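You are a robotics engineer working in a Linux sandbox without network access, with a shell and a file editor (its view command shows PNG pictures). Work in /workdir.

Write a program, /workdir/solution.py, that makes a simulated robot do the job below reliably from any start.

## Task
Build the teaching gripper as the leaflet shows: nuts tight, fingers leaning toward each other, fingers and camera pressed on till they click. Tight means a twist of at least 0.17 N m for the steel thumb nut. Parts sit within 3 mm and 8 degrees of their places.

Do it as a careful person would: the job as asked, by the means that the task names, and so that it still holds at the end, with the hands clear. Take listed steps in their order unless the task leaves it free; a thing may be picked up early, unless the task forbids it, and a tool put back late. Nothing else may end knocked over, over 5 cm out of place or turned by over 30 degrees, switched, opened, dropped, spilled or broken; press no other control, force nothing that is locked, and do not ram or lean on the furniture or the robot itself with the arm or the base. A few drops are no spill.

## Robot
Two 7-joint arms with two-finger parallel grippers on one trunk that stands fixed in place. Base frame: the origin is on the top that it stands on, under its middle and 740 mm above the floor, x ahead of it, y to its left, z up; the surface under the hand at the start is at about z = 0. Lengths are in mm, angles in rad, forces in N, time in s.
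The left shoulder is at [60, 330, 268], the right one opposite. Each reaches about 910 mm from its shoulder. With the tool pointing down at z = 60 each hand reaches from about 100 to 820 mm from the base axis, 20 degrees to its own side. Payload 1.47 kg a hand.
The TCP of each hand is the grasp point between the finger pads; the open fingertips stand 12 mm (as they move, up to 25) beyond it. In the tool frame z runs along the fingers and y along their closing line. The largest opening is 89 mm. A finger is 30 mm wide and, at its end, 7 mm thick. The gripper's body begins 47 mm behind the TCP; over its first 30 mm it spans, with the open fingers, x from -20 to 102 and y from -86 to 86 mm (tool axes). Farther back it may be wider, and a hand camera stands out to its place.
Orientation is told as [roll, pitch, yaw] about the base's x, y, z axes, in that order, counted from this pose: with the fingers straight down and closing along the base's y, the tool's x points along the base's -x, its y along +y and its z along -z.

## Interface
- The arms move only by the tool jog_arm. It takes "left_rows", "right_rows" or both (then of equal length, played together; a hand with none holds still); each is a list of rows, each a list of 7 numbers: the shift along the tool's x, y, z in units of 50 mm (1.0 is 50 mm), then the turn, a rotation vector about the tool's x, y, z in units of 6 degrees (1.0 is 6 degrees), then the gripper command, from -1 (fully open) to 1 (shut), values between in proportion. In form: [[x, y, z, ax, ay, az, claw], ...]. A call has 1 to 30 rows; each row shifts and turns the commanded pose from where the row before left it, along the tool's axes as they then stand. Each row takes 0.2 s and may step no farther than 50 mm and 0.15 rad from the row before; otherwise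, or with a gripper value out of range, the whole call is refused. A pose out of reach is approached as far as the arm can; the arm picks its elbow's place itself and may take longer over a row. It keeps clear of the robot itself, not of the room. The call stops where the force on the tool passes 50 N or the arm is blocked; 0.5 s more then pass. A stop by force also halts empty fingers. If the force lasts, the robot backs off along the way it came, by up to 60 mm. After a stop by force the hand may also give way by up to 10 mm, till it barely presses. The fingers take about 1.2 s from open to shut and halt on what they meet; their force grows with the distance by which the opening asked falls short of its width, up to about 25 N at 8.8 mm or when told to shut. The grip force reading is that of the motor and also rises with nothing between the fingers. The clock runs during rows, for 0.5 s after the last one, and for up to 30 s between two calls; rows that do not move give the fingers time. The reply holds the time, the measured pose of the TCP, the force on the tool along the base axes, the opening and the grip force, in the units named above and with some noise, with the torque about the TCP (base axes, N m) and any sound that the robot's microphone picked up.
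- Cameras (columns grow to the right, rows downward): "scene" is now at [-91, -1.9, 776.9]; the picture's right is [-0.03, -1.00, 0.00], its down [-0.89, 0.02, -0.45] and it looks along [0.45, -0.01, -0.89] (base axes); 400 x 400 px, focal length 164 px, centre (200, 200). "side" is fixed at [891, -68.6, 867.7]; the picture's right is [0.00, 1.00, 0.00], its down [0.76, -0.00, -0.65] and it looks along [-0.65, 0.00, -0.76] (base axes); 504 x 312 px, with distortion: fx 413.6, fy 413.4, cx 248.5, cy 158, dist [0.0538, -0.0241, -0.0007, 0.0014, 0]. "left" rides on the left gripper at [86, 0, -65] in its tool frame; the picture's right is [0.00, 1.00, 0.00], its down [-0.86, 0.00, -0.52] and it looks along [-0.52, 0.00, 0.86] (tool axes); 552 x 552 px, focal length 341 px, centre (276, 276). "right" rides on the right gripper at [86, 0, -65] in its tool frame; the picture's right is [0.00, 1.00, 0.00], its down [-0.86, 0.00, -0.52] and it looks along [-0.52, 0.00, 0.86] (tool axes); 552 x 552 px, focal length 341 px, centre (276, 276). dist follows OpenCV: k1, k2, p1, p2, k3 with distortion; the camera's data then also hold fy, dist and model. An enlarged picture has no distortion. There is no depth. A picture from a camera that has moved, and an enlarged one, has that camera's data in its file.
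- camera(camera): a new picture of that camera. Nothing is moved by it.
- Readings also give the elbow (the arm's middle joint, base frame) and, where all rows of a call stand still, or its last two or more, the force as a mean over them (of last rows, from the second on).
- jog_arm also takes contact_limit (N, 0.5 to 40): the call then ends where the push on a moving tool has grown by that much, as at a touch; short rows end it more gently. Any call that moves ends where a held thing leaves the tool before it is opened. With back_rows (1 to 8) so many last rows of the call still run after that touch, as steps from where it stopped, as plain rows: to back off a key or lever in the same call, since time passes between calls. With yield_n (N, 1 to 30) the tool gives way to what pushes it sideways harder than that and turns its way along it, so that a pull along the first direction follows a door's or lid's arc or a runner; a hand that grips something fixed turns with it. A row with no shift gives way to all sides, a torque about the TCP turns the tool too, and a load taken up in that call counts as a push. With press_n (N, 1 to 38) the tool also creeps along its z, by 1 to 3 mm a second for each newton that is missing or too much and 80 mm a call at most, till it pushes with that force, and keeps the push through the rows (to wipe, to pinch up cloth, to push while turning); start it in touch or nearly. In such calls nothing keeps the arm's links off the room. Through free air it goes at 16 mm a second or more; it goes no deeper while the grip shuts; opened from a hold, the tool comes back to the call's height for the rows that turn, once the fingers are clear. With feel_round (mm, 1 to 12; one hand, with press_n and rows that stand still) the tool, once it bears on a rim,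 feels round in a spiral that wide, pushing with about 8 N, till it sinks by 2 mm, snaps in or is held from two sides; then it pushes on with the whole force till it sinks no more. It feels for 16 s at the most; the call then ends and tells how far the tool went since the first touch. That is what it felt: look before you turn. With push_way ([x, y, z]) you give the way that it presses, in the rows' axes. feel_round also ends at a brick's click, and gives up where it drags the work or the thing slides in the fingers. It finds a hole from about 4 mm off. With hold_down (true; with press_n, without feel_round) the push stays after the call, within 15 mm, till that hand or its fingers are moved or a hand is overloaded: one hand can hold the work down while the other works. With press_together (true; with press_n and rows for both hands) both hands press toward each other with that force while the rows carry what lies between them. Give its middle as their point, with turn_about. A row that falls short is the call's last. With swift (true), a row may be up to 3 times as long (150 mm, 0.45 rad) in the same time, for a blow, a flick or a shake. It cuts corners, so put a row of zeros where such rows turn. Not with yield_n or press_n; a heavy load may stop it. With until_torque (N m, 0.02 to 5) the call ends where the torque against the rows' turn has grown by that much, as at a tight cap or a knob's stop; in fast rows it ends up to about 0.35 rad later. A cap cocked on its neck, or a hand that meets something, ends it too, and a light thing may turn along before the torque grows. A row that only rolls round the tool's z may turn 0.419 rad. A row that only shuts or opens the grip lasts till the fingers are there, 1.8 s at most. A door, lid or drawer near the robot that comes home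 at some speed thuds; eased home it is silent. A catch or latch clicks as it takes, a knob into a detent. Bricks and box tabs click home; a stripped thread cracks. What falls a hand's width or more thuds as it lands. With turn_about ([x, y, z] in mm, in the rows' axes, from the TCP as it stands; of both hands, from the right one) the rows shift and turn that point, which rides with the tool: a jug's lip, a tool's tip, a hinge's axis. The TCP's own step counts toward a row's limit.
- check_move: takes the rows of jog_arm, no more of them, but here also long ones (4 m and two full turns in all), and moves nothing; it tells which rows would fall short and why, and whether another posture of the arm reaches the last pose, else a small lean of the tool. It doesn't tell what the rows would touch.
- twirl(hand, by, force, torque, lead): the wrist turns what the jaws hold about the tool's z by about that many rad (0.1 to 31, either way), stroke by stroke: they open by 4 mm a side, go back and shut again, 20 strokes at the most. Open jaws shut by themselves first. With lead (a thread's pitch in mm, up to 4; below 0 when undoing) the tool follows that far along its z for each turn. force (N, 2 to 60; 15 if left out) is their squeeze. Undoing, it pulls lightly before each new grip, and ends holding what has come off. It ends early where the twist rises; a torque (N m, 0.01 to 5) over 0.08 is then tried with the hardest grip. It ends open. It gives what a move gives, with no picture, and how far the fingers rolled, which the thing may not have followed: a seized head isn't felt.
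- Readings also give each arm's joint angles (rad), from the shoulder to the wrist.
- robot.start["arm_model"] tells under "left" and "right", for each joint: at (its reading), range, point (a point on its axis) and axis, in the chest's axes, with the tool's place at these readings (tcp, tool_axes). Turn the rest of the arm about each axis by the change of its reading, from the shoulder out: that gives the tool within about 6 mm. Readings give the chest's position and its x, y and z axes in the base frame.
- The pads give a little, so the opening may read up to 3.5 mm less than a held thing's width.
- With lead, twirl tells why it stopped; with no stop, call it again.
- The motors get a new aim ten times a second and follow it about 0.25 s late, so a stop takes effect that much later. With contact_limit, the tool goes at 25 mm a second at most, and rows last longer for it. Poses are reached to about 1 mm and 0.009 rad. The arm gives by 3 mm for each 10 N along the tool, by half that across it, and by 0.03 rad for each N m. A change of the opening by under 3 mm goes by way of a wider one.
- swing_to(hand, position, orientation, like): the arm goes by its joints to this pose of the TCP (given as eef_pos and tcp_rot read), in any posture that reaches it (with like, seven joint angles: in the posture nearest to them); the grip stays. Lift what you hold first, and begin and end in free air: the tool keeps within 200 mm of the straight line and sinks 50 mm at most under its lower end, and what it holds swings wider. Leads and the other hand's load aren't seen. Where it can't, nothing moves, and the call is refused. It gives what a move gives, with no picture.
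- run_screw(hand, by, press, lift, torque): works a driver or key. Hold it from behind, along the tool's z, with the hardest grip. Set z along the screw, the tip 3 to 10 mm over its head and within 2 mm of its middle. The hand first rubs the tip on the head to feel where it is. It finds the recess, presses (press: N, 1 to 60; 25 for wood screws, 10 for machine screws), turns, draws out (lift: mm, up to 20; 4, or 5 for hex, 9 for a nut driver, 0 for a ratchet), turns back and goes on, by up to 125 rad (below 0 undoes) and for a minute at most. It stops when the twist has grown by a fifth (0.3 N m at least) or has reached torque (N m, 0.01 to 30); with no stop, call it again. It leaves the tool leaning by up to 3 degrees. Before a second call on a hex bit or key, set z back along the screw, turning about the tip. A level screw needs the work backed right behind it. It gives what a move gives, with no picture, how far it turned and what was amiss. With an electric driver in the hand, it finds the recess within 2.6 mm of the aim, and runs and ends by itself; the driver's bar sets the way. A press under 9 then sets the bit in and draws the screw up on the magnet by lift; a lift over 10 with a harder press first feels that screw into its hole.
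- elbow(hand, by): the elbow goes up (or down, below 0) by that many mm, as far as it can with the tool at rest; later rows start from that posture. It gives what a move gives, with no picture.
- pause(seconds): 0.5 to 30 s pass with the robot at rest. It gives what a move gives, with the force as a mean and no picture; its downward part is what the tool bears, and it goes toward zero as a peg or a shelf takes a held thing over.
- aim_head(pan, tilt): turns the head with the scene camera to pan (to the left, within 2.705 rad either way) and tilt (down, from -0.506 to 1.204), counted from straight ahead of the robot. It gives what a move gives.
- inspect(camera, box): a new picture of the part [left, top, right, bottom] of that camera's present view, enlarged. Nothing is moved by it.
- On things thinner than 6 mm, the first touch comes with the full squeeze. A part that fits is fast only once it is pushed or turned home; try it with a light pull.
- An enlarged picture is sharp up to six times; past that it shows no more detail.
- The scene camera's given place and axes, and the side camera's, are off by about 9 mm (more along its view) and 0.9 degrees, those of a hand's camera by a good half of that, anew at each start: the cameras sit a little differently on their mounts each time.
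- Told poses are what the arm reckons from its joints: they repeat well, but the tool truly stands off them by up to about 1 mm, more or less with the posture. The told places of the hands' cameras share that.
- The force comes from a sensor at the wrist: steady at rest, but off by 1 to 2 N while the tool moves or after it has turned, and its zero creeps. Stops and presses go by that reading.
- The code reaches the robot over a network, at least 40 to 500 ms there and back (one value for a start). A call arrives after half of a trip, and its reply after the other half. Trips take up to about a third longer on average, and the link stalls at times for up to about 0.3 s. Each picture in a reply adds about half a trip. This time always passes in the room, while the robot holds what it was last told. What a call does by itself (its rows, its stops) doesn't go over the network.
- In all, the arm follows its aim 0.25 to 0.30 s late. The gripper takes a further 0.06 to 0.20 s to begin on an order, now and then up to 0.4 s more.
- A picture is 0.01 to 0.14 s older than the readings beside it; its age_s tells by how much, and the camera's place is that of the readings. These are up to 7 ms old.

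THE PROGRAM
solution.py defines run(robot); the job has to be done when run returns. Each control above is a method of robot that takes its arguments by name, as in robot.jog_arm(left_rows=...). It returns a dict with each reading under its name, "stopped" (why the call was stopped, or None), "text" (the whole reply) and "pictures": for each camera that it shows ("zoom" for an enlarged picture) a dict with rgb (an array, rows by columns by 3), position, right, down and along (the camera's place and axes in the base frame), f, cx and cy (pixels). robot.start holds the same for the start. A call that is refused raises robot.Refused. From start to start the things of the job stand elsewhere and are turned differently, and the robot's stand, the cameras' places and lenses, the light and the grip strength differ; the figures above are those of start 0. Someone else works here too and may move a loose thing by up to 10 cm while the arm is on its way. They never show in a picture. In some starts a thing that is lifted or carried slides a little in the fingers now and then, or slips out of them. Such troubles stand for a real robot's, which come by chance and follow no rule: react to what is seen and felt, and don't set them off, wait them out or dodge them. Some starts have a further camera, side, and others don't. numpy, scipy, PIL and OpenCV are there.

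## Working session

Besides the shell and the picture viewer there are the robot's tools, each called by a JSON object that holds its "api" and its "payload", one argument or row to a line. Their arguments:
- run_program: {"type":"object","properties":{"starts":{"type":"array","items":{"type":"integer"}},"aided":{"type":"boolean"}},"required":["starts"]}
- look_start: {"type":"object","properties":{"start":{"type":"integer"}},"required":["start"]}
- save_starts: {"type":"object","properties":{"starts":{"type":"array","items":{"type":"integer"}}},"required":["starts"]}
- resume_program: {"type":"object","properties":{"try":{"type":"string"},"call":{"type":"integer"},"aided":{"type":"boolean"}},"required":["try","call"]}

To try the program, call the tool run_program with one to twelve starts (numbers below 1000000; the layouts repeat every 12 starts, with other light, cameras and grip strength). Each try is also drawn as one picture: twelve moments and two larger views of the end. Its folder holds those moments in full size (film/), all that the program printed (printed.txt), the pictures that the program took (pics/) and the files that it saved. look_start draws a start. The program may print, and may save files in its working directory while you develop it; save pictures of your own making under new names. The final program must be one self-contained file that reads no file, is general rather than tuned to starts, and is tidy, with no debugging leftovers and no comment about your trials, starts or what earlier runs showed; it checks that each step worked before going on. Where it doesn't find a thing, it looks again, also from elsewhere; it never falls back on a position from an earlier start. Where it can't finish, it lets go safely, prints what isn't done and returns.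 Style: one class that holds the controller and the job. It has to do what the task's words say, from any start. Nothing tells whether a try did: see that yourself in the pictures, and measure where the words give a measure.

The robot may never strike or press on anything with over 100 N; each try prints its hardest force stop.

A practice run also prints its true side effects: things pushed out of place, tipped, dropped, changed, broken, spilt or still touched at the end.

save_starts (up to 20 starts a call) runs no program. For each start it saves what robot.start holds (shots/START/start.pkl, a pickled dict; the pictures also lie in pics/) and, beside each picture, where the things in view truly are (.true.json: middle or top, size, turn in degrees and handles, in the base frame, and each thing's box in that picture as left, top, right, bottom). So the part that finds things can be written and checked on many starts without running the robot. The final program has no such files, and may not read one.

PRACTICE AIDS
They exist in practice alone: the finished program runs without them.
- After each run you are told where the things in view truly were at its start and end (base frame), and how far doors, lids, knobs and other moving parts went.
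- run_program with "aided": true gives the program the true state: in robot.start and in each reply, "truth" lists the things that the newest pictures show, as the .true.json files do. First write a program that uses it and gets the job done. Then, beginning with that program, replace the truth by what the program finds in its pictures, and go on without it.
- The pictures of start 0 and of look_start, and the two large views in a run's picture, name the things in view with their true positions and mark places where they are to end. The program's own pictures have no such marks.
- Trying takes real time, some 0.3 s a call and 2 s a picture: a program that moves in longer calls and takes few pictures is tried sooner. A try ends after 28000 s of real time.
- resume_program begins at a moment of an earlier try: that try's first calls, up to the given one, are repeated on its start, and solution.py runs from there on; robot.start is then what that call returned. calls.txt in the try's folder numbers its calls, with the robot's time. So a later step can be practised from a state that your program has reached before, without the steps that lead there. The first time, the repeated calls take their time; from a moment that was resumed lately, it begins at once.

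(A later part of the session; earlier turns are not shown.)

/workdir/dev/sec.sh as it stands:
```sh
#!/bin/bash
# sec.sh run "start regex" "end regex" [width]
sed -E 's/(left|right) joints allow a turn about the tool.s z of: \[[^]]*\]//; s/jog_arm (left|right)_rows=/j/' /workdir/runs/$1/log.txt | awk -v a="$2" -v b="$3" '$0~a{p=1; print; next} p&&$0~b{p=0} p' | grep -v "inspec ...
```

{"api": "run_program", "payload": {
  "starts": [64,65,66,67,68,69,70,71,72,73,74,75],
  "aided": true
}}

```text
start 64: the program ran to its end; ended at 1859 s after 575 calls; force stops 0; side effects: none; picture: runs/020_start64/film.png
truly, at the start (base frame, mm): brass pinion middle [223.0, 102.0, 6.0], turned -57.0 degrees; toothed rack middle [221.0, 266.0, 20.0], turned -87.0 degrees; toothed rack middle [295.0, 281.0, 20.0], turned -78.0 degrees; spacer middle [161.0, -172.0, 7.0], turned -108.0 degrees; spacer middle [85.0, -94.0, 7.0], turned -92.0 degrees; spacer middle [390.0, -38.0, 7.0], turned -91.0 degrees; spacer middle [269.0, -262.0, 7.0], turned -82.0 degrees; slotted cover middle [437.0, -306.0, 19.0], turned -98.0 degrees; rubber tip middle [167.0, -3.0, 12.0], turned -56.0 degrees; rubber tip middle [259.0, -66.0, 12.0], turned -110.0 degrees; steel thumb nut middle [199.0, -287.0, 8.0], turned -74.0 degrees; steel thumb nut middle [140.0, -239.0, 8.0], turned -92.0 degrees; steel thumb nut middle [349.0, -256.0, 8.0], turned -76.0 degrees; steel thumb nut middle [349.0, -316.0, 8.0], turned -85.0 degrees; gripper finger middle [435.0, 66.0, 34.0], turned -77.0 degrees; gripper finger middle [434.0, 201.0, 34.0], turned -119.0 degrees
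truly, at the end (base frame, mm): brass pinion middle [330.0, 0.0, 51.0], turned -39.0 degrees; toothed rack middle [344.0, 14.0, 65.0], turned 90.0 degrees; toothed rack middle [317.0, -14.0, 65.0], turned -90.0 degrees; spacer middle [303.0, -94.0, 51.0], turned 113.0 degrees; spacer middle [357.0, 93.0, 51.0], turned -37.0 degrees; spacer middle [357.0, -94.0, 51.0], turned -126.0 degrees; slotted cover middle [330.0, -1.0, 60.0], turned -90.0 degrees; rubber tip middle [330.0, -38.0, 133.0], turned 90.0 degrees; rubber tip middle [331.0, 37.0, 133.0], turned 91.0 degrees; steel thumb nut middle [303.0, -93.0, 71.0], turned -65.0 degrees; steel thumb nut middle [357.0, -93.0, 71.0], turned -144.0 degrees; steel thumb nut middle [303.0, 93.0, 71.0], turned -113.0 degrees; steel thumb nut middle [357.0, 93.0, 71.0], turned -61.0 degrees; gripper finger middle [330.0, -46.0, 105.0], turned -90.0 degrees; gripper finger middle [331.0, 46.0, 105.0], turned 90.0 degrees; wrist camera middle [402.0, 0.0, 60.0], turned 90.0 degrees
undone: []
built 17 t 1858.6 calls 575 cpu 267

start 65: the program ran to its end; ended at 2273 s after 670 calls; force stops 0; side effects: none; picture: runs/020_start65/film.png
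truly, at the start (base frame, mm): brass pinion middle [238.0, 195.0, 6.0], turned -123.0 degrees; toothed rack middle [143.0, 227.0, 20.0], turned -113.0 degrees; toothed rack middle [256.0, 290.0, 20.0], turned -123.0 degrees; spacer middle [237.0, -149.0, 7.0], turned -117.0 degrees; spacer middle [322.0, -229.0, 7.0], turned -81.0 degrees; spacer middle [276.0, -165.0, 7.0], turned -73.0 degrees; spacer middle [258.0, -231.0, 7.0], turned -61.0 degrees; slotted cover middle [407.0, -277.0, 19.0], turned -98.0 degrees; rubber tip middle [164.0, 24.0, 12.0], turned -66.0 degrees; rubber tip middle [215.0, 6.0, 12.0], turned -113.0 degrees; steel thumb nut middle [157.0, -240.0, 8.0], turned -84.0 degrees; steel thumb nut middle [194.0, -374.0, 8.0], turned -108.0 degrees; steel thumb nut middle [265.0, -278.0, 8.0], turned -72.0 degrees; steel thumb nut middle [294.0, -381.0, 8.0], turned -64.0 degrees; gripper finger middle [351.0, 258.0, 34.0], turned -62.0 degrees; gripper finger middle [494.0, 220.0, 34.0], turned -114.0 degrees
truly, at the end (base frame, mm): brass pinion middle [330.0, 0.0, 51.0], turned -140.0 degrees; toothed rack middle [343.0, 14.0, 65.0], turned 90.0 degrees; toothed rack middle [317.0, -14.0, 65.0], turned -90.0 degrees; spacer middle [304.0, 93.0, 51.0], turned -76.0 degrees; spacer middle [357.0, -93.0, 51.0], turned -130.0 degrees; spacer middle [357.0, 92.0, 51.0], turned -166.0 degrees; spacer middle [303.0, -93.0, 51.0], turned -171.0 degrees; slotted cover middle [330.0, 0.0, 60.0], turned -90.0 degrees; rubber tip middle [330.0, 37.0, 133.0], turned -90.0 degrees; rubber tip middle [330.0, -37.0, 133.0], turned 90.0 degrees; steel thumb nut middle [357.0, -93.0, 71.0], turned 162.0 degrees; steel thumb nut middle [303.0, -93.0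, 71.0], turned -71.0 degrees; steel thumb nut middle [303.0, 93.0, 71.0], turned -51.0 degrees; steel thumb nut middle [357.0, 93.0, 71.0], turned -17.0 degrees; gripper finger middle [330.0, -46.0, 105.0], turned -90.0 degrees; gripper finger middle [330.0, 46.0, 105.0], turned 90.0 degrees
undone: []
built 17 t 2273.0 calls 670 cpu 264

start 66: the program ran to its end; ended at 2155 s after 615 calls; force stops 0; side effects: none; picture: runs/020_start66/film.png
truly, at the start (base frame, mm): brass pinion middle [166.0, 142.0, 6.0], turned -101.0 degrees; toothed rack middle [168.0, 297.0, 20.0], turned -75.0 degrees; toothed rack middle [289.0, 293.0, 20.0], turned -77.0 degrees; spacer middle [125.0, -85.0, 7.0], turned -61.0 degrees; spacer middle [224.0, -178.0, 7.0], turned -115.0 degrees; spacer middle [286.0, -114.0, 7.0], turned -77.0 degrees; spacer middle [264.0, -187.0, 7.0], turned -86.0 degrees; slotted cover middle [406.0, -328.0, 19.0], turned -83.0 degrees; rubber tip middle [228.0, -58.0, 12.0], turned -82.0 degrees; rubber tip middle [217.0, 82.0, 12.0], turned -106.0 degrees; steel thumb nut middle [124.0, -159.0, 8.0], turned -96.0 degrees; steel thumb nut middle [140.0, -211.0, 8.0], turned -118.0 degrees; steel thumb nut middle [326.0, -166.0, 8.0], turned -118.0 degrees; steel thumb nut middle [284.0, -316.0, 8.0], turned -71.0 degrees; gripper finger middle [444.0, 175.0, 34.0], turned -115.0 degrees; gripper finger middle [501.0, 266.0, 34.0], turned -59.0 degrees
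truly, at the end (base frame, mm): brass pinion middle [330.0, 0.0, 51.0], turned -65.0 degrees; toothed rack middle [344.0, 14.0, 65.0], turned 90.0 degrees; toothed rack middle [317.0, -14.0, 65.0], turned -89.0 degrees; spacer middle [357.0, 94.0, 51.0], turned -69.0 degrees; spacer middle [357.0, -93.0, 51.0], turned -66.0 degrees; spacer middle [304.0, 93.0, 51.0], turned 15.0 degrees; spacer middle [303.0, -94.0, 51.0], turned -23.0 degrees; slotted cover middle [330.0, 0.0, 60.0], turned 90.0 degrees; rubber tip middle [331.0, 37.0, 133.0], turned 90.0 degrees; rubber tip middle [331.0, -37.0, 133.0], turned 90.0 degrees; steel thumb nut middle [357.0, 93.0, 71.0], turned -157.0 degrees; steel thumb nut middle [357.0, -93.0, 71.0], turned 175.0 degrees; steel thumb nut middle [303.0, -93.0, 71.0], turned -109.0 degrees; steel thumb nut middle [303.0, 93.0, 71.0], turned -58.0 degrees; gripper finger middle [330.0, -46.0, 105.0], turned -90.0 degrees; gripper finger middle [331.0, 46.0, 105.0], turned 90.0 degrees
undone: []
built 17 t 2155.0 calls 615 cpu 233

start 67: the program ran to its end; ended at 2119 s after 622 calls; force stops 0; side effects: none; picture: runs/020_start67/film.png
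truly, at the start (base frame, mm): brass pinion middle [241.0, 160.0, 6.0], turned -89.0 degrees; toothed rack middle [157.0, 198.0, 20.0], turned -82.0 degrees; toothed rack middle [340.0, 264.0, 20.0], turned -103.0 degrees; spacer middle [130.0, -119.0, 7.0], turned -86.0 degrees; spacer middle [334.0, -241.0, 7.0], turned -101.0 degrees; spacer middle [283.0, -149.0, 7.0], turned -84.0 degrees; spacer middle [195.0, -148.0, 7.0], turned -98.0 degrees; slotted cover middle [413.0, -252.0, 19.0], turned -93.0 degrees; rubber tip middle [225.0, -56.0, 12.0], turned -93.0 degrees; rubber tip middle [261.0, 11.0, 12.0], turned -94.0 degrees; steel thumb nut middle [141.0, -192.0, 8.0], turned -82.0 degrees; steel thumb nut middle [149.0, -348.0, 8.0], turned -75.0 degrees; steel thumb nut middle [270.0, -282.0, 8.0], turned -105.0 degrees; steel thumb nut middle [193.0, -280.0, 8.0], turned -54.0 degrees; gripper finger middle [465.0, 61.0, 34.0], turned -111.0 degrees; gripper finger middle [450.0, 198.0, 34.0], turned -79.0 degrees
truly, at the end (base frame, mm): brass pinion middle [330.0, 0.0, 51.0], turned -39.0 degrees; toothed rack middle [317.0, -14.0, 65.0], turned -90.0 degrees; toothed rack middle [343.0, 13.0, 65.0], turned 90.0 degrees; spacer middle [357.0, -93.0, 51.0], turned -56.0 degrees; spacer middle [302.0, -93.0, 51.0], turned -29.0 degrees; spacer middle [357.0, 92.0, 51.0], turned 171.0 degrees; spacer middle [303.0, 92.0, 51.0], turned -83.0 degrees; slotted cover middle [331.0, 0.0, 60.0], turned -90.0 degrees; rubber tip middle [330.0, -37.0, 133.0], turned 90.0 degrees; rubber tip middle [331.0, 37.0, 133.0], turned 90.0 degrees; steel thumb nut middle [357.0, -93.0, 71.0], turned -127.0 degrees; steel thumb nut middle [303.0, 93.0, 71.0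], turned -81.0 degrees; steel thumb nut middle [357.0, 93.0, 71.0], turned -98.0 degrees; steel thumb nut middle [303.0, -93.0, 71.0], turned -49.0 degrees; gripper finger middle [330.0, 46.0, 105.0], turned 90.0 degrees; gripper finger middle [330.0, -46.0, 105.0], turned -90.0 degrees
undone: []
built 17 t 2119.1 calls 622 cpu 237

start 68: the program ran to its end; ended at 2534 s after 793 calls; force stops 0; side effects: none; picture: runs/020_start68/film.png
truly, at the start (base frame, mm): brass pinion middle [295.0, 75.0, 6.0], turned -114.0 degrees; toothed rack middle [100.0, 175.0, 20.0], turned -115.0 degrees; toothed rack middle [279.0, 206.0, 20.0], turned -107.0 degrees; spacer middle [164.0, -202.0, 7.0], turned -69.0 degrees; spacer middle [280.0, -234.0, 7.0], turned -98.0 degrees; spacer middle [109.0, -126.0, 7.0], turned -117.0 degrees; spacer middle [159.0, -266.0, 7.0], turned -62.0 degrees; slotted cover middle [439.0, -342.0, 19.0], turned -108.0 degrees; rubber tip middle [214.0, -95.0, 12.0], turned -68.0 degrees; rubber tip middle [202.0, 73.0, 12.0], turned -78.0 degrees; steel thumb nut middle [328.0, -259.0, 8.0], turned -60.0 degrees; steel thumb nut middle [326.0, -435.0, 8.0], turned -115.0 degrees; steel thumb nut middle [222.0, -339.0, 8.0], turned -74.0 degrees; steel thumb nut middle [265.0, -285.0, 8.0], turned -111.0 degrees; gripper finger middle [383.0, 150.0, 34.0], turned -109.0 degrees; gripper finger middle [342.0, 267.0, 34.0], turned -92.0 degrees
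truly, at the end (base frame, mm): brass pinion middle [280.0, -50.0, 51.0], turned 141.0 degrees; toothed rack middle [293.0, -37.0, 65.0], turned 90.0 degrees; toothed rack middle [267.0, -64.0, 65.0], turned -90.0 degrees; spacer middle [253.0, 43.0, 51.0], turned -100.0 degrees; spacer middle [307.0, 42.0, 51.0], turned 145.0 degrees; spacer middle [253.0, -142.0, 51.0], turned -110.0 degrees; spacer middle [307.0, -142.0, 51.0], turned -171.0 degrees; slotted cover middle [280.0, -50.0, 60.0], turned -90.0 degrees; rubber tip middle [280.0, -14.0, 133.0], turned -90.0 degrees; rubber tip middle [280.0, -88.0, 133.0], turned 90.0 degrees; steel thumb nut middle [253.0, -143.0, 71.0], turned -6.0 degrees; steel thumb nut middle [307.0, 43.0, 71.0], turned -24.0 degrees; steel thumb nut middle [307.0, -143.0, 71.0], turned -137.0 degrees; steel thumb nut middle [253.0, 43.0, 71.0], turned 80.0 degrees; gripper finger middle [280.0, -97.0, 105.0], turned -90.0 degrees; gripper finger middle [280.0, -5.0, 105.0], turned 90.0 degrees
undone: []
built 17 t 2533.5 calls 793 cpu 450

start 69: the program ran to its end; ended at 2384 s after 727 calls; force stops 0; side effects: none; picture: runs/020_start69/film.png
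truly, at the start (base frame, mm): brass pinion middle [160.0, 59.0, 6.0], turned -84.0 degrees; toothed rack middle [151.0, 246.0, 20.0], turned -82.0 degrees; toothed rack middle [340.0, 260.0, 20.0], turned -115.0 degrees; spacer middle [117.0, -92.0, 7.0], turned -126.0 degrees; spacer middle [185.0, -147.0, 7.0], turned -92.0 degrees; spacer middle [163.0, -43.0, 7.0], turned -101.0 degrees; spacer middle [386.0, -174.0, 7.0], turned -129.0 degrees; slotted cover middle [525.0, -286.0, 19.0], turned -85.0 degrees; rubber tip middle [262.0, 34.0, 12.0], turned -121.0 degrees; rubber tip middle [227.0, 105.0, 12.0], turned -132.0 degrees; steel thumb nut middle [204.0, -296.0, 8.0], turned -95.0 degrees; steel thumb nut middle [191.0, -343.0, 8.0], turned -107.0 degrees; steel thumb nut middle [398.0, -273.0, 8.0], turned -73.0 degrees; steel thumb nut middle [402.0, -355.0, 8.0], turned -126.0 degrees; gripper finger middle [387.0, 174.0, 34.0], turned -47.0 degrees; gripper finger middle [425.0, 265.0, 34.0], turned -106.0 degrees
truly, at the end (base frame, mm): brass pinion middle [330.0, 0.0, 51.0], turned -37.0 degrees; toothed rack middle [343.0, 15.0, 65.0], turned 89.0 degrees; toothed rack middle [317.0, -14.0, 65.0], turned -90.0 degrees; spacer middle [303.0, 93.0, 51.0], turned -81.0 degrees; spacer middle [357.0, 93.0, 51.0], turned -67.0 degrees; spacer middle [303.0, -93.0, 51.0], turned -112.0 degrees; spacer middle [357.0, -93.0, 51.0], turned 174.0 degrees; slotted cover middle [330.0, 0.0, 60.0], turned -90.0 degrees; rubber tip middle [330.0, 38.0, 133.0], turned 90.0 degrees; rubber tip middle [331.0, -36.0, 133.0], turned 90.0 degrees; steel thumb nut middle [303.0, 93.0, 71.0], turned -162.0 degrees; steel thumb nut middle [357.0, 93.0, 71.0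], turned -141.0 degrees; steel thumb nut middle [303.0, -93.0, 71.0], turned -51.0 degrees; steel thumb nut middle [357.0, -93.0, 71.0], turned -125.0 degrees; gripper finger middle [330.0, -46.0, 105.0], turned -90.0 degrees; gripper finger middle [330.0, 47.0, 105.0], turned 90.0 degrees
undone: []
built 17 t 2384.0 calls 727 cpu 246

start 70: the program ran to its end; ended at 1970 s after 607 calls; force stops 0; side effects: none; picture: runs/020_start70/film.png
truly, at the start (base frame, mm): brass pinion middle [161.0, 143.0, 6.0], turned -114.0 degrees; toothed rack middle [237.0, 332.0, 20.0], turned -51.0 degrees; toothed rack middle [350.0, 280.0, 20.0], turned -128.0 degrees; spacer middle [219.0, -189.0, 7.0], turned -78.0 degrees; spacer middle [352.0, -116.0, 7.0], turned -86.0 degrees; spacer middle [392.0, -80.0, 7.0], turned -80.0 degrees; spacer middle [255.0, -227.0, 7.0], turned -82.0 degrees; slotted cover middle [439.0, -302.0, 19.0], turned -97.0 degrees; rubber tip middle [219.0, -79.0, 12.0], turned -57.0 degrees; rubber tip middle [282.0, -130.0, 12.0], turned -70.0 degrees; steel thumb nut middle [322.0, -209.0, 8.0], turned -105.0 degrees; steel thumb nut middle [160.0, -353.0, 8.0], turned -125.0 degrees; steel thumb nut middle [233.0, -304.0, 8.0], turned -73.0 degrees; steel thumb nut middle [316.0, -273.0, 8.0], turned -86.0 degrees; gripper finger middle [429.0, 203.0, 34.0], turned -78.0 degrees; gripper finger middle [342.0, 148.0, 34.0], turned -90.0 degrees
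truly, at the end (base frame, mm): brass pinion middle [330.0, 0.0, 51.0], turned -88.0 degrees; toothed rack middle [343.0, 14.0, 65.0], turned 90.0 degrees; toothed rack middle [317.0, -15.0, 65.0], turned -90.0 degrees; spacer middle [303.0, -93.0, 51.0], turned 172.0 degrees; spacer middle [303.0, 93.0, 51.0], turned 84.0 degrees; spacer middle [357.0, 92.0, 51.0], turned 19.0 degrees; spacer middle [358.0, -93.0, 51.0], turned -139.0 degrees; slotted cover middle [330.0, -1.0, 60.0], turned -90.0 degrees; rubber tip middle [330.0, -38.0, 133.0], turned 90.0 degrees; rubber tip middle [331.0, 37.0, 133.0], turned 90.0 degrees; steel thumb nut middle [357.0, 93.0, 71.0], turned -79.0 degrees; steel thumb nut middle [303.0, 93.0, 71.0], turned -132.0 degrees; steel thumb nut middle [303.0, -93.0, 71.0], turned -49.0 degrees; steel thumb nut middle [357.0, -93.0, 71.0], turned -94.0 degrees; gripper finger middle [331.0, 46.0, 105.0], turned 90.0 degrees; gripper finger middle [330.0, -47.0, 105.0], turned -90.0 degrees
undone: []
built 17 t 1970.2 calls 607 cpu 260

start 71: the program ran to its end; ended at 2284 s after 710 calls; force stops 0; side effects: none; picture: runs/020_start71/film.png
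truly, at the start (base frame, mm): brass pinion middle [224.0, 180.0, 6.0], turned -74.0 degrees; toothed rack middle [161.0, 278.0, 20.0], turned -79.0 degrees; toothed rack middle [359.0, 324.0, 20.0], turned -70.0 degrees; spacer middle [177.0, -144.0, 7.0], turned -107.0 degrees; spacer middle [275.0, -127.0, 7.0], turned -107.0 degrees; spacer middle [196.0, -47.0, 7.0], turned -118.0 degrees; spacer middle [381.0, -231.0, 7.0], turned -85.0 degrees; slotted cover middle [539.0, -239.0, 19.0], turned -60.0 degrees; rubber tip middle [310.0, 120.0, 12.0], turned -72.0 degrees; rubber tip middle [235.0, 31.0, 12.0], turned -96.0 degrees; steel thumb nut middle [377.0, -158.0, 8.0], turned -79.0 degrees; steel thumb nut middle [180.0, -333.0, 8.0], turned -101.0 degrees; steel thumb nut middle [323.0, -259.0, 8.0], turned -84.0 degrees; steel thumb nut middle [318.0, -386.0, 8.0], turned -98.0 degrees; gripper finger middle [428.0, 141.0, 34.0], turned -66.0 degrees; gripper finger middle [426.0, 198.0, 34.0], turned -81.0 degrees
truly, at the end (base frame, mm): brass pinion middle [330.0, 0.0, 51.0], turned -167.0 degrees; toothed rack middle [343.0, 13.0, 65.0], turned 90.0 degrees; toothed rack middle [317.0, -14.0, 65.0], turned -90.0 degrees; spacer middle [303.0, -93.0, 51.0], turned 104.0 degrees; spacer middle [303.0, 92.0, 51.0], turned 137.0 degrees; spacer middle [357.0, 94.0, 51.0], turned -132.0 degrees; spacer middle [358.0, -93.0, 51.0], turned -88.0 degrees; slotted cover middle [330.0, 0.0, 60.0], turned 90.0 degrees; rubber tip middle [330.0, 37.0, 133.0], turned 90.0 degrees; rubber tip middle [330.0, -37.0, 133.0], turned 90.0 degrees; steel thumb nut middle [357.0, 93.0, 71.0], turned -96.0 degrees; steel thumb nut middle [303.0, 93.0, 71.0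], turned -157.0 degrees; steel thumb nut middle [303.0, -93.0, 71.0], turned -55.0 degrees; steel thumb nut middle [357.0, -93.0, 71.0], turned -87.0 degrees; gripper finger middle [330.0, -46.0, 105.0], turned -90.0 degrees; gripper finger middle [330.0, 45.0, 105.0], turned 90.0 degrees
undone: []
built 17 t 2283.5 calls 710 cpu 251

start 72: the program ran to its end; ended at 2009 s after 582 calls; force stops 0; side effects: none; picture: runs/020_start72/film.png
truly, at the start (base frame, mm): brass pinion middle [236.0, 118.0, 6.0], turned -108.0 degrees; toothed rack middle [250.0, 276.0, 20.0], turned -101.0 degrees; toothed rack middle [338.0, 283.0, 20.0], turned -75.0 degrees; spacer middle [219.0, -90.0, 7.0], turned -117.0 degrees; spacer middle [120.0, -188.0, 7.0], turned -117.0 degrees; spacer middle [397.0, -124.0, 7.0], turned -89.0 degrees; spacer middle [207.0, -229.0, 7.0], turned -99.0 degrees; slotted cover middle [469.0, -313.0, 19.0], turned -93.0 degrees; rubber tip middle [263.0, 14.0, 12.0], turned -63.0 degrees; rubber tip middle [210.0, 5.0, 12.0], turned -77.0 degrees; steel thumb nut middle [187.0, -294.0, 8.0], turned -122.0 degrees; steel thumb nut middle [194.0, -372.0, 8.0], turned -90.0 degrees; steel thumb nut middle [318.0, -266.0, 8.0], turned -79.0 degrees; steel thumb nut middle [275.0, -332.0, 8.0], turned -117.0 degrees; gripper finger middle [370.0, 154.0, 34.0], turned -64.0 degrees; gripper finger middle [415.0, 276.0, 34.0], turned -88.0 degrees
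truly, at the end (base frame, mm): brass pinion middle [330.0, 0.0, 51.0], turned -63.0 degrees; toothed rack middle [317.0, -14.0, 65.0], turned -90.0 degrees; toothed rack middle [343.0, 14.0, 65.0], turned 90.0 degrees; spacer middle [357.0, 92.0, 51.0], turned 104.0 degrees; spacer middle [303.0, -92.0, 51.0], turned -99.0 degrees; spacer middle [303.0, 93.0, 51.0], turned 53.0 degrees; spacer middle [357.0, -94.0, 51.0], turned -155.0 degrees; slotted cover middle [330.0, 0.0, 60.0], turned -90.0 degrees; rubber tip middle [330.0, 38.0, 133.0], turned -90.0 degrees; rubber tip middle [330.0, -37.0, 133.0], turned 91.0 degrees; steel thumb nut middle [303.0, -93.0, 71.0], turned -158.0 degrees; steel thumb nut middle [357.0, -93.0, 71.0], turned -66.0 degrees; steel thumb nut middle [357.0, 93.0, 71.0], turned -98.0 degrees; steel thumb nut middle [303.0, 93.0, 71.0], turned -97.0 degrees; gripper finger middle [331.0, 46.0, 105.0], turned 90.0 degrees; gripper finger middle [330.0, -46.0, 105.0], turned -90.0 degrees
undone: []
built 17 t 2008.5 calls 582 cpu 226

start 73: the program ran to its end; ended at 2175 s after 626 calls; force stops 0; side effects: none; picture: runs/020_start73/film.png
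truly, at the start (base frame, mm): brass pinion middle [279.0, 158.0, 6.0], turned -103.0 degrees; toothed rack middle [206.0, 316.0, 20.0], turned -83.0 degrees; toothed rack middle [275.0, 247.0, 20.0], turned -89.0 degrees; spacer middle [100.0, -42.0, 7.0], turned -95.0 degrees; spacer middle [219.0, -187.0, 7.0], turned -77.0 degrees; spacer middle [174.0, -150.0, 7.0], turned -122.0 degrees; spacer middle [294.0, -217.0, 7.0], turned -109.0 degrees; slotted cover middle [421.0, -212.0, 19.0], turned -83.0 degrees; rubber tip middle [186.0, -77.0, 12.0], turned -74.0 degrees; rubber tip middle [241.0, -61.0, 12.0], turned -66.0 degrees; steel thumb nut middle [333.0, -174.0, 8.0], turned -126.0 degrees; steel thumb nut middle [180.0, -257.0, 8.0], turned -58.0 degrees; steel thumb nut middle [275.0, -284.0, 8.0], turned -76.0 degrees; steel thumb nut middle [195.0, -359.0, 8.0], turned -105.0 degrees; gripper finger middle [459.0, 124.0, 34.0], turned -96.0 degrees; gripper finger middle [389.0, 289.0, 34.0], turned -108.0 degrees
truly, at the end (base frame, mm): brass pinion middle [330.0, 0.0, 51.0], turned -167.0 degrees; toothed rack middle [343.0, 14.0, 65.0], turned 90.0 degrees; toothed rack middle [317.0, -14.0, 65.0], turned -90.0 degrees; spacer middle [303.0, 93.0, 51.0], turned -38.0 degrees; spacer middle [303.0, -92.0, 51.0], turned -178.0 degrees; spacer middle [357.0, 93.0, 51.0], turned -89.0 degrees; spacer middle [358.0, -93.0, 51.0], turned -160.0 degrees; slotted cover middle [330.0, 0.0, 60.0], turned -90.0 degrees; rubber tip middle [330.0, -37.0, 133.0], turned -90.0 degrees; rubber tip middle [330.0, 37.0, 133.0], turned 90.0 degrees; steel thumb nut middle [303.0, 93.0, 71.0], turned -98.0 degrees; steel thumb nut middle [357.0, 93.0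, 71.0], turned -125.0 degrees; steel thumb nut middle [357.0, -93.0, 71.0], turned -81.0 degrees; gripper finger middle [330.0, -46.0, 105.0], turned -90.0 degrees; gripper finger middle [330.0, 46.0, 105.0], turned 90.0 degrees; wrist camera middle [402.0, 0.0, 60.0], turned -90.0 degrees
undone: []
built 17 t 2175.0 calls 626 cpu 249

start 74: the program ran to its end; ended at 1495 s after 483 calls; force stops 0; side effects: none; picture: runs/020_start74/film.png
truly, at the start (base frame, mm): brass pinion middle [277.0, 185.0, 6.0], turned -110.0 degrees; toothed rack middle [256.0, 327.0, 20.0], turned -74.0 degrees; toothed rack middle [365.0, 291.0, 20.0], turned -83.0 degrees; spacer middle [118.0, -107.0, 7.0], turned -72.0 degrees; spacer middle [271.0, -131.0, 7.0], turned -114.0 degrees; spacer middle [235.0, -181.0, 7.0], turned -74.0 degrees; spacer middle [215.0, -146.0, 7.0], turned -103.0 degrees; slotted cover middle [508.0, -280.0, 19.0], turned -111.0 degrees; rubber tip middle [230.0, 96.0, 12.0], turned -71.0 degrees; rubber tip middle [203.0, 13.0, 12.0], turned -67.0 degrees; steel thumb nut middle [213.0, -317.0, 8.0], turned -121.0 degrees; steel thumb nut middle [252.0, -395.0, 8.0], turned -68.0 degrees; steel thumb nut middle [361.0, -277.0, 8.0], turned -100.0 degrees; steel thumb nut middle [334.0, -339.0, 8.0], turned -77.0 degrees; gripper finger middle [313.0, 117.0, 34.0], turned -86.0 degrees; gripper finger middle [426.0, 275.0, 34.0], turned -116.0 degrees
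truly, at the end (base frame, mm): brass pinion middle [330.0, 0.0, 51.0], turned -114.0 degrees; toothed rack middle [316.0, -14.0, 65.0], turned -90.0 degrees; toothed rack middle [343.0, 14.0, 65.0], turned 90.0 degrees; spacer middle [357.0, -93.0, 52.0], turned -86.0 degrees; spacer middle [273.0, -92.0, 7.0], turned 177.0 degrees; spacer middle [303.0, -94.0, 52.0], turned -173.0 degrees; spacer middle [357.0, 93.0, 52.0], turned -112.0 degrees; slotted cover middle [508.0, -280.0, 19.0], turned -111.0 degrees; rubber tip middle [230.0, 96.0, 12.0], turned -71.0 degrees; rubber tip middle [203.0, 13.0, 12.0], turned -67.0 degrees; steel thumb nut middle [213.0, -317.0, 8.0], turned -121.0 degrees; steel thumb nut middle [252.0, -395.0, 8.0], turned -68.0 degrees; steel thumb nut middle [361.0, -277.0, 8.0], turned -100.0 degrees; steel thumb nut middle [334.0, -339.0, 8.0], turned -77.0 degrees; gripper finger middle [313.0, 117.0, 34.0], turned -86.0 degrees; gripper finger middle [426.0, 275.0, 34.0], turned -116.0 degrees
undone: ['spacer 4', 'cover', 'nut 1', 'nut 2', 'nut 3', 'nut 4', 'finger 1', 'finger 2', 'tip 1', 'tip 2', 'camera']
built 6 t 1494.6 calls 483 cpu 578

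start 75: the program ran to its end; ended at 2131 s after 643 calls; force stops 0; side effects: none; picture: runs/020_start75/film.png
truly, at the start (base frame, mm): brass pinion middle [354.0, 125.0, 6.0], turned -106.0 degrees; toothed rack middle [222.0, 185.0, 20.0], turned -64.0 degrees; toothed rack middle [365.0, 263.0, 20.0], turned -86.0 degrees; spacer middle [316.0, -244.0, 7.0], turned -57.0 degrees; spacer middle [176.0, -126.0, 7.0], turned -105.0 degrees; spacer middle [157.0, -48.0, 7.0], turned -117.0 degrees; spacer middle [308.0, -168.0, 7.0], turned -63.0 degrees; slotted cover middle [453.0, -287.0, 19.0], turned -76.0 degrees; rubber tip middle [265.0, 54.0, 12.0], turned -77.0 degrees; rubber tip middle [247.0, 95.0, 12.0], turned -125.0 degrees; steel thumb nut middle [181.0, -293.0, 8.0], turned -63.0 degrees; steel thumb nut middle [237.0, -267.0, 8.0], turned -62.0 degrees; steel thumb nut middle [277.0, -326.0, 8.0], turned -88.0 degrees; steel thumb nut middle [258.0, -384.0, 8.0], turned -79.0 degrees; gripper finger middle [497.0, 181.0, 34.0], turned -90.0 degrees; gripper finger middle [498.0, 283.0, 34.0], turned -103.0 degrees
truly, at the end (base frame, mm): brass pinion middle [330.0, 0.0, 51.0], turned 142.0 degrees; toothed rack middle [318.0, -14.0, 65.0], turned -90.0 degrees; toothed rack middle [343.0, 14.0, 65.0], turned 89.0 degrees; spacer middle [358.0, -93.0, 51.0], turned -116.0 degrees; spacer middle [357.0, 93.0, 51.0], turned -115.0 degrees; spacer middle [303.0, -93.0, 51.0], turned -82.0 degrees; spacer middle [304.0, 93.0, 51.0], turned 39.0 degrees; slotted cover middle [331.0, 0.0, 60.0], turned 90.0 degrees; rubber tip middle [331.0, 37.0, 133.0], turned 90.0 degrees; rubber tip middle [331.0, -37.0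, 133.0], turned 90.0 degrees; steel thumb nut middle [357.0, -93.0, 71.0], turned -70.0 degrees; steel thumb nut middle [303.0, 93.0, 71.0], turned -53.0 degrees; steel thumb nut middle [357.0, 93.0, 71.0], turned -63.0 degrees; steel thumb nut middle [303.0, -93.0, 71.0], turned -34.0 degrees; gripper finger middle [330.0, 46.0, 105.0], turned 90.0 degrees; gripper finger middle [330.0, -47.0, 105.0], turned -90.0 degrees
undone: []
built 17 t 2130.9 calls 643 cpu 242
```

```bash
cd /workdir/dev; python an.py '020*' 220; grep -c . move1.txt; tail -1 move1.txt; grep "NOPLAN\|False" move1.txt
```

```text
== 020_start64 feel: spacer1
    posture x2
== 020_start65 feel: rack2 spacer4
    posture x2
   pinion@71 STOP#87row 9 : the held thing left the tool; search#90; still_holds!; pick!; bring!
   finger2@496 heard thud#510; STOP#510row 24 : the held thing left the tool; travel!; search#513; still_holds!; place!; bring!
   tip1@554 heard thud#570; STOP#570row 14 : the held thing left the tool; travel!; search#573; still_holds!; place!; bring!
== 020_start66 feel: spacer1
    posture x2
   rack2@123 FIT27:pick sc0.07 seen1.00 mv1.0; pick!; bring! x2
   spacer2@185 feel x2
   spacer3@217 feel x2
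   spacer4@249 feel x2
   finger2@502 FIT95:held_fit sc0.83 seen0.87 mv3.5
== 020_start67 feel: 
    posture x3
   spacer2@176 feel x2
   spacer3@209 feel x2
   spacer4@237 feel x2
   tip1@504 pick!; bring! x2
== 020_start68 feel: rack2 spacer3
    outofreach#29; posture; swing
   pinion@78 STOP#93row 8 : the held thing left the tool; travel!; search#96; still_holds!; place!; bring!; FIT17:any_way_up sc0.71 seen0.99 mv11.8
   spacer1@191 feel x2
   nut3@397 heard thud#411; STOP#411row 12 : the held thing left the tool; travel! x2; search#414; FIT77:find_tumbled sc0.66 seen0.98 mv81.4; still_holds! x2; place!; bring! x4; set_down#465; set_down#507; STOP#509row 30 : the held 
== 020_start69 feel: 
    swing; posture x2
   spacer1@156 feel x2
   spacer2@189 feel x2
   spacer4@241 search#241; look_about! x5; travel!; feel x2
   tip2@642 search#642
== 020_start70 feel: spacer3 nut2
    posture x2
   spacer1@150 bring!
== 020_start71 feel: spacer1 spacer4
    posture x2
   rack1@101 FIT24:held_fit sc0.79 seen0.80 mv12.3; feel
   rack2@132 FIT32:held_fit sc0.45 seen0.83 mv0.1
   spacer3@211 feel x2
   cover@276 FIT56:measure_seat sc0.00 seen0.00 mv0.0
   nut4@411 search#411; look_about! x5; heard thud#511; STOP#511row 13 : the held thing left the tool; travel!; search#514; still_holds!; place!; bring!
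   camera@674 FIT114:held_fit sc0.81 seen0.71 mv3.1
== 020_start72 feel: rack1 spacer1 spacer3
    posture x2
   spacer2@183 feel x2
== 020_start73 feel: rack2 spacer4
    posture x3
   spacer3@207 feel x2
   nut2@322 heard thud#336; STOP#336row 17 : the held thing left the tool; travel!; search#339; still_holds!; place!; bring!
   camera@594 FIT115:held_fit sc0.85 seen0.72 mv2.6
== 020_start74 feel: 
    posture x3
   rack2@124 FIT29:sight sc0.00 seen0.00 mv0.0; feel
   spacer1@151 STOP#167row 15 : the held thing left the tool; search#170; still_holds!; pick!; bring!
   spacer3@244 feel x2
   spacer4@275 noplan x28; bring! x14; FIT54:any_way_up sc0.81 seen0.99 mv12.9; FIT56:any_way_up sc0.83 seen0.97 mv12.7; FIT61:any_way_up sc0.86 seen0.97 mv12.0; FIT63:any_way_up sc0.83 seen0.96 mv13.0; FIT65:any_way_up sc0.81 seen0.97
== 020_start75 feel: 
    posture x2
   rack2@126 STOP#140row 10 : the held thing left the tool; travel!; search#143; still_holds!; place!; bring!
   spacer2@214 feel x2
   spacer3@241 feel x2
   spacer4@273 feel x2
   nut1@330 pick!; bring!
222
497 017_start45 239 cover [ 471. -246.   18.] col 420 pole 532 soft 13 True right 1.6 1s
35 017_start48 47 pinion [317. 105.   6.] col 341 pole 334 soft 18 NOPLAN 21s
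42 017_start45 182 spacer 3 [353. -79.   6.] col 386 pole 362 soft 17 NOPLAN 37s
163 019_start46 208 spacer 3 [311. -68.   6.] col 363 pole 319 soft 9 NOPLAN 166s
190 017_start43 374 nut 4 [  79. -287.    8.] col 47 pole 297 soft 100 NOPLAN 31s
195 017_start41 425 nut 2 [  69. -287.    8.] col 44 pole 295 soft 100 NOPLAN 26s
237 017_start47 265 nut 1 [  84. -337.    8.] col 25 pole 347 soft 100 NOPLAN 10s
261 017_start44 182 spacer 2 [ 125. -338.    6.] col 66 pole 361 soft 76 NOPLAN 10s
273 017_start42 572 tip 2 [307. -99.   9.] col 338 pole 323 soft 9 NOPLAN 6s
300 017_start51 355 nut 2 [ 116. -338.    8.] col 57 pole 357 soft 100 NOPLAN 7s
328 017_start49 215 spacer 4 [35. 10.  6.] col 321 pole 37 soft 100 NOPLAN 19s
375 017_start40 250 spacer 4 [369. -90.   6.] col 392 pole 380 soft 17 NOPLAN 30s
468 019_start46 407 nut 4 [  65. -344.    8.] col 15 pole 350 soft 100 NOPLAN 8s
```

```bash
cd /workdir/dev; ./sec.sh 020_start74 "do_step spacer 1" "do_step spacer 2" 200 | grep -v "^#1[5-6][0-5]" | head -40; echo ....; ./sec.sh 020_start74 "do_step spacer 4" "zzz" 200 | head -34; python fv.py 020_start74 54
```

```text
>do_step spacer 1
>bring spacer 1 0
>fetch spacer 1 0
>plan (spacer, [269.8 -132.8 -0.8 -0.1 0.0 -3.6]) spacer 1 {left,right}
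<plan (Plan(2.6 right g[-0.0 0.0 -14.9 180.0 0.0 180.0] w16 pick[269.8 -132.7 27.1 -0.0 -0.1 -93.6] place[356.4 -94.0 72.6 -0.0 0.0 150.0]), True) cpu 6
>face (spacer, [269.8 -132.8 -0.8 -0.1 0.0 -3.6]) 210.31 [269.8 -132.7 27.1 -0.0 -0.1 -93.6]
#156 j30 t382 [269.4, -132.6, 125.3] [  0.1   0.  -93.8] F[0.7, 1.3, 0.8] M[-0.16, 0.12, -0.01] op 88.7 gf 0.1 
#157 j7 t384 [269.3, -132.2, 117.5] [  0.    0.1 -93.8] F[0.8, 1.2, 1.0] M[-0.13, 0.15, 0.0] op 88.7 gf 0.1 
#158 elbow by=15.821122936142388 t385 [269.2, -132.4, 117.4] [  0.    0.1 -93.8] F[0.8, 1.0, 0.8] M[-0.12, 0.15, 0.0] op 88.7 gf 0.1 
<face True 
>plan (spacer, [270.8 -131.1 -0.3 -0.0 0.0 -3.0]) spacer 1 (right)
<plan (Plan(2.5 right g[-0.0 0.0 -14.9 180.0 0.0 180.0] w16 pick[270.8 -131.1 27.6 -0.0 -0.0 -93.0] place[357.0 -92.6 72.5 -0.0 0.0 135.1]), True) cpu 4
>pick (spacer, [270.8 -131.1 -0.3 -0.0 0.0 -3.0]) Plan(2.5 right g[-0.0 0.0 -14.9 180.0 0.0 180.0] w16 pick[270.8 -131.1 27.6 -0.0 -0.0 -93.0] place[357.0 -92.6 72.5 -0.0 0.0 135.1]) view
truth [('spacer', [271.0, -131.0, 7.0], -114.0, 0)]
FIT34 pick spacer Fit([270.8 -131.4 -1.2 -0.1 -0.0 -3.0] sc 0.93 seen 1.00 n 96) moved [-0.   -0.29 -0.89] [-0.03 -0.02 -0.02]
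FIT35 pick spacer Fit([270.8 -131.4 -1.1 -0.1 0.0 -5.5] sc 0.92 seen 1.00 n 192) moved [-0.   -0.25 -0.81] [-0.03  0.01 -2.5 ]
#166 j3 t403 [271.0, -132.1, 26.9] [ -0.1   0.  -93.2] F[0.08, -0.26, 0.44] M[0.03, 0.01, 0.0] op 14.9 gf 28.3 
#167 j16 contact_limit=15 t406 [270.8, -132.6, 81.5] [ -0.1   0.  -93.2] F[0.3, 0.3, -0.1] M[-0.02, 0.05, 0.0] op 0.0 gf 21.0   STOP:row 15 : the held thing left the tool
#168 j2 t408 [270.7, -132.7, 81.4] [ -0.1   0.  -93.2] F[0.17, -0.06, -0.44] M[0.01, 0.02, -0.01] op 0.0 gf 20.3 
>let_go
#169 j3 t409 [270.7, -132.7, 81.4] [ -0.1   0.  -93.2] F[0.13, -0.02, -0.46] M[0.0, 0.02, -0.01] op 23.9 gf 0.0 
#170 j7 t411 [270.6, -132.7, 156.8] [ -0.1   0.  -93.2] F[0.0, 0.2, -0.6] M[-0.02, 0.02, -0.01] op 23.9 gf 0.1 
>search spacer
>look_about spacer (270.81, -132.17, 25)
>face (spacer, [270.8 -132.2 25.0 0.0 0.0 0.0]) 290 unlike=()
#172 j15 t416 [271.5, -134.1, 241.9] [  0.1   5.  -89.9] F[-0.07, 0.12, -0.02] M[-0.02, 0.02, -0.02] op 23.9 gf 0.0 
<face True 
<review None cpu 4
<look_about True cpu 4
<search True cpu 4
LOOSE [('spacer', 236, -182), ('nut', 362, -277), ('nut', 212, -315), ('nut', 334, -339), ('finger', 426, 274), ('cover', 509, -279), ('camera', 410, 83), ('tip', 228, 95), ('tip', 202, 13), ('spacer'
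<still_holds False cpu 4
<pick False cpu 5
<fetch None cpu 17
<bring False cpu 17
>bring spacer 1 0
>fetch spacer 1 0
>plan (spacer, [118.5 -107.0 -0.2 -0.0 0.0 -3.5]) spacer 1 {left,right}
<plan (Plan(3.5 left g[-0.0 0.0 -14.9 180.0 0.0 180.0] w16 pick[118.5 -107.0 27.7 0.0 0.0 41.5] place[357.0 -92.6 72.5 -0.0 0.0 135.1]), True) cpu 8
#175 j30 t434 [167.6, -710.2, 329.1] [  -0.3    0.2 -130.2] F[0.2, 0.6, 0.1] M[-0.06, 0.04, -0.01] op 23.9 gf 0.2 
....
>do_step spacer 4
>bring spacer 4 0
>fetch spacer 4 0
>plan (spacer, [271.9 -98.9 7.1 -89.8 -78.8 -3.6]) spacer 4 {left,right}
<plan (None, True) cpu 16
#277 j30 t712 [361.9, 592.8, 278.5] [ -0.7   0.1 117.6] F[-0.7, 0.5, 0.0] M[-0.05, -0.09, 0.02] op 23.9 gf 0.1 
#278 j19 t717 [170.8, 710.9, 329.5] [ -0.1   0.  129.9] F[-0.77, 0.34, -0.07] M[-0.04, -0.11, 0.02] op 23.9 gf 0.1 
>face (spacer, [271.9 -98.9 7.1 -89.8 -78.8 -3.6]) 210.31 None
#280 j30 t724 [390.7, -259.2, 201.8] [   1.     5.4 -100.1] F[0.0, 0.0, 0.9] M[0.0, -0.01, 0.0] op 23.9 gf 0.1 
#281 j14 t728 [272.2, -116.6, 141.9] [ -0.1   5.  -90.1] F[-0.58, 0.19, 0.37] M[0.0, -0.07, -0.02] op 23.9 gf 0.1 
<face True 
>examine (spacer, [273.4 -84.9 7.7 -89.9 -78.8 175.9])
>face (spacer, [273.4 -84.9 7.7 -89.9 -78.8 175.9]) 180.31 unlike=()
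#284 j18 t734 [273.9, -124.1, 113.8] [  0.3   5.  -90. ] F[-0.1, 0.21, 0.55] M[-0.05, -0.03, 0.0] op 23.9 gf 0.0 
<face True 
truth [('spacer', [273.0, -92.0, 7.0], 177.0, 90), ('spacer', [303.0, -94.0, 52.0], -173.0, 0)]
>face (spacer, [273.4 -84.9 7.7 -89.9 -78.8 175.9]) 180.31 unlike=(view)
#287 j30 t741 [280.8, -106.1, 117.7] [  0.1 -20.2 119.9] F[-0.05, 0.22, 0.04] M[-0.01, 0.02, 0.01] op 23.9 gf 0.0 
#288 j5 t743 [280.7, -106.1, 117.7] [  0.1 -20.2 119.9] F[0.1, 0.31, -0.07] M[-0.04, 0.03, 0.03] op 23.9 gf 0.0 
<face True 
truth [('spacer', [273.0, -92.0, 7.0], 177.0, 90), ('spacer', [303.0, -94.0, 52.0], -173.0, 0)]
>face (spacer, [273.4 -84.9 7.7 -89.9 -78.8 175.9]) 180.31 unlike=(view, view)
#291 j30 t750 [273.1, -133.0, 114.1] [   4.8   -1.  -113.8] F[-0.1, 0.2, 0.4] M[-0.03, -0.01, 0.0] op 23.9 gf 0.0 
#292 j30 t757 [256.4, -90.9, 117.1] [  0.2 -20.   -0.3] F[-0.96, -1.83, -0.29] M[0.22, -0.17, 0.1] op 23.9 gf 0.0 
#293 j1 t758 [256.4, -90.9, 117.1] [  0.2 -20.   -0.3] F[-0.88, -1.88, -0.28] M[0.23, -0.16, 0.11] op 23.9 gf 0.0 
<face True 
truth [('spacer', [273.0, -92.0, 7.0], 177.0, 90)]
FIT52 any_way_up spacer Fit([273.4 -85.0 7.4 -89.9 12.2 176.8] sc 0.84 seen 0.97 n 253) moved [-0.09 -0.13 -0.26] [ -5.78 -90.74   0.69]
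<examine (spacer, [273.4 -85.0 7.4 -89.9 12.2 176.8]) cpu 4
>plan (spacer, [273.4 -85.0 7.4 -89.9 12.2 176.8]) spacer 4 (right)
<plan (None, True) cpu 7
<fetch None cpu 28
<bring False cpu 28
>bring spacer 4 0
```

View /workdir/pics/a.png

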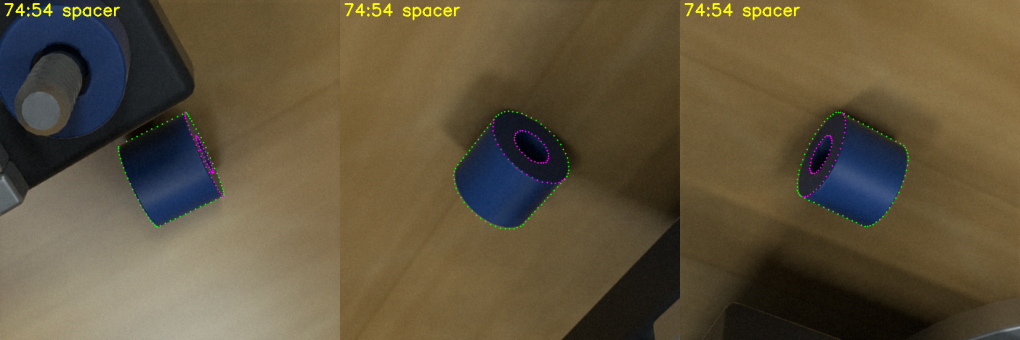

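```bash
cd /workdir/dev; sed -n 95,260p p2_shapes.py
```

```text
@functools.lru_cache(maxsize=None)
def symmetries(kind):
    """The motions that leave a part as it is."""
    turns = [pose(yaw=a) for a in np.arange(0, 2 * np.pi - 1e-3, PARTS[kind].symmetry or 15 * DEG)]
    flip = pose(z=2 * SHAPES[kind].middle[2], roll=np.pi)
    return np.array(turns + [turn @ flip for turn in turns if kind in ("pinion", "spacer", "cover")])


def laid_at(kind, T, spot=(0, 0)):
    """The part's pose, shifted so that it touches the table with its middle over the spot."""
    shape = SHAPES[kind]
    return pose(*(spot - apply(T, shape.middle)[:2]), -lowest(shape, T)) @ T


def upright_stances(kind):
    part = PARTS[kind]
    return np.array([pose(z=z, yaw=a) for a in np.arange(0, part.symmetry + 1e-3, part.turn_step)
                     for z in ((0, 16) if kind == "cover" else (0,))])


@functools.lru_cache(maxsize=None)
def ways_to_lie(kind):
    """The poses, other than upright, in which a part can rest on a level plane with its middle over the origin."""
    shape = SHAPES[kind]
    sides, centre = ConvexHull(shape.corners).equations, shape.skin.mean(0)
    heights = -(sides[:, :3] @ centre + sides[:, 3])
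    taken, ways = [-UP], []
    for side, height in sorted(zip(sides, heights), key=lambda pair: pair[1]):
        stable = (sides[:, :3] @ (centre + height * side[:3]) + sides[:, 3]).max() < 0.05 and height < 25
        if stable and (symmetries(kind)[:, :3, :3] @ side[:3] @ np.transpose(taken)).max() < np.cos(9 * DEG):
            T = pose()
            T[:3, :3] = Rotation.align_vectors([-UP], [side[:3]])[0].as_matrix()
            taken.append(side[:3])
            ways.append(laid_at(kind, T))
    return ways


def all_stances(kind):
    turns = np.arange(0, 2 * np.pi, min(PARTS[kind].turn_step, 12 * DEG))
    return np.array([*upright_stances(kind), *[pose(yaw=a) @ T for T in ways_to_lie(kind) for a in turns]])


# ---------------------------------------------------------------- the robot's own shapes

DOWN = np.diag([-1.0, 1.0, -1.0, 1.0])
WIDEST = 88.8


def fingertip(opening):
    """How far the fingertips stand beyond the TCP; the jaws swing on links of 55 mm."""
    return np.sqrt(55 ** 2 - (opening / 2 - 9) ** 2) - 29.6


def rounded_plate(half_x, y0, y1, z0, z1, radius):
    middle, half_z = (z0 + z1) / 2, (z1 - z0) / 2
    return loft([[i * (half_x - radius + radius * np.cos(a)), y, middle + k * (half_z - radius + radius * np.sin(a))]
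                 for i in (1, -1) for k in (1, -1) for a in np.linspace(0, np.pi / 2, 5) for y in (y0, y1)])


def hand_shape(solids, spacing):
    """A shape given in the tool's axes, in the hand's frame: that frame is upright when the fingers point down."""
    return make_shape([moved(solid, DOWN) for solid in solids], spacing=spacing)


@functools.lru_cache(maxsize=None)
def jaws_shape(opening):
    jaw = [rounded_plate(15, 0.27, 2.12, -38.9, -1.5, 2), rounded_plate(16, 2.12, 7.07, -41.5, -1.35, 3),
           box(-8.5, 8.5, 6, 13.7, -45, -14.5)]
    return hand_shape([moved(solid, pose(yaw=side) @ pose(0, opening / 2, fingertip(opening)))
                       for solid in jaw for side in (0, np.pi)], 1.0)


@functools.lru_cache(maxsize=None)
def links_shape(opening):
    """The jaws' links, the gripper's body and the wrist."""
    y, z = opening / 2, fingertip(opening)
    inner = [(y + 3, z - 40), (y + 17, z - 40), (y + 19, z - 47), (28, -78), (12, -78)]
    outer = [(y + 13, z - 38), (y + 34, z - 57), (y + 42, z - 74), (62, -98), (28, -98)]
    links = [loft([[i * half, side * a, b] for i in (1, -1) for a, b in outline])
             for outline, half in ((inner, 16.5), (outer, 12)) for side in (1, -1)]
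    body = loft(rectangle(21, 52, -47), rectangle(24, 58, -77), rectangle(40, 58, -110), rectangle(40, 42, -150))
    return hand_shape(links + [body, drum(46, -240, -150, 12), drum(62, -385, -240, 12)], 3.0)


def hand_bodies(T, opening):
    return [(jaws_shape(round(opening)), T), (links_shape(round(opening)), T)]


HAND_CAMERA = hand_shape([loft(rectangle(24, 26, -44, x=86), rectangle(30, 26, -90, x=92),
                               rectangle(20, 20, -160, x=45))], 4.0)
COLUMN = make_shape([drum(65, 0, 12, 24), drum(56, 12, 170, 16), drum(70, 170, 340, 16)], spacing=3)
SHOULDER = make_shape([drum(125, 190, 345, 16)], spacing=6)
POLE = make_shape([drum(52, 0, 60, 16), box(-40, 30, -30, 30, 60, 600)], spacing=4)
```

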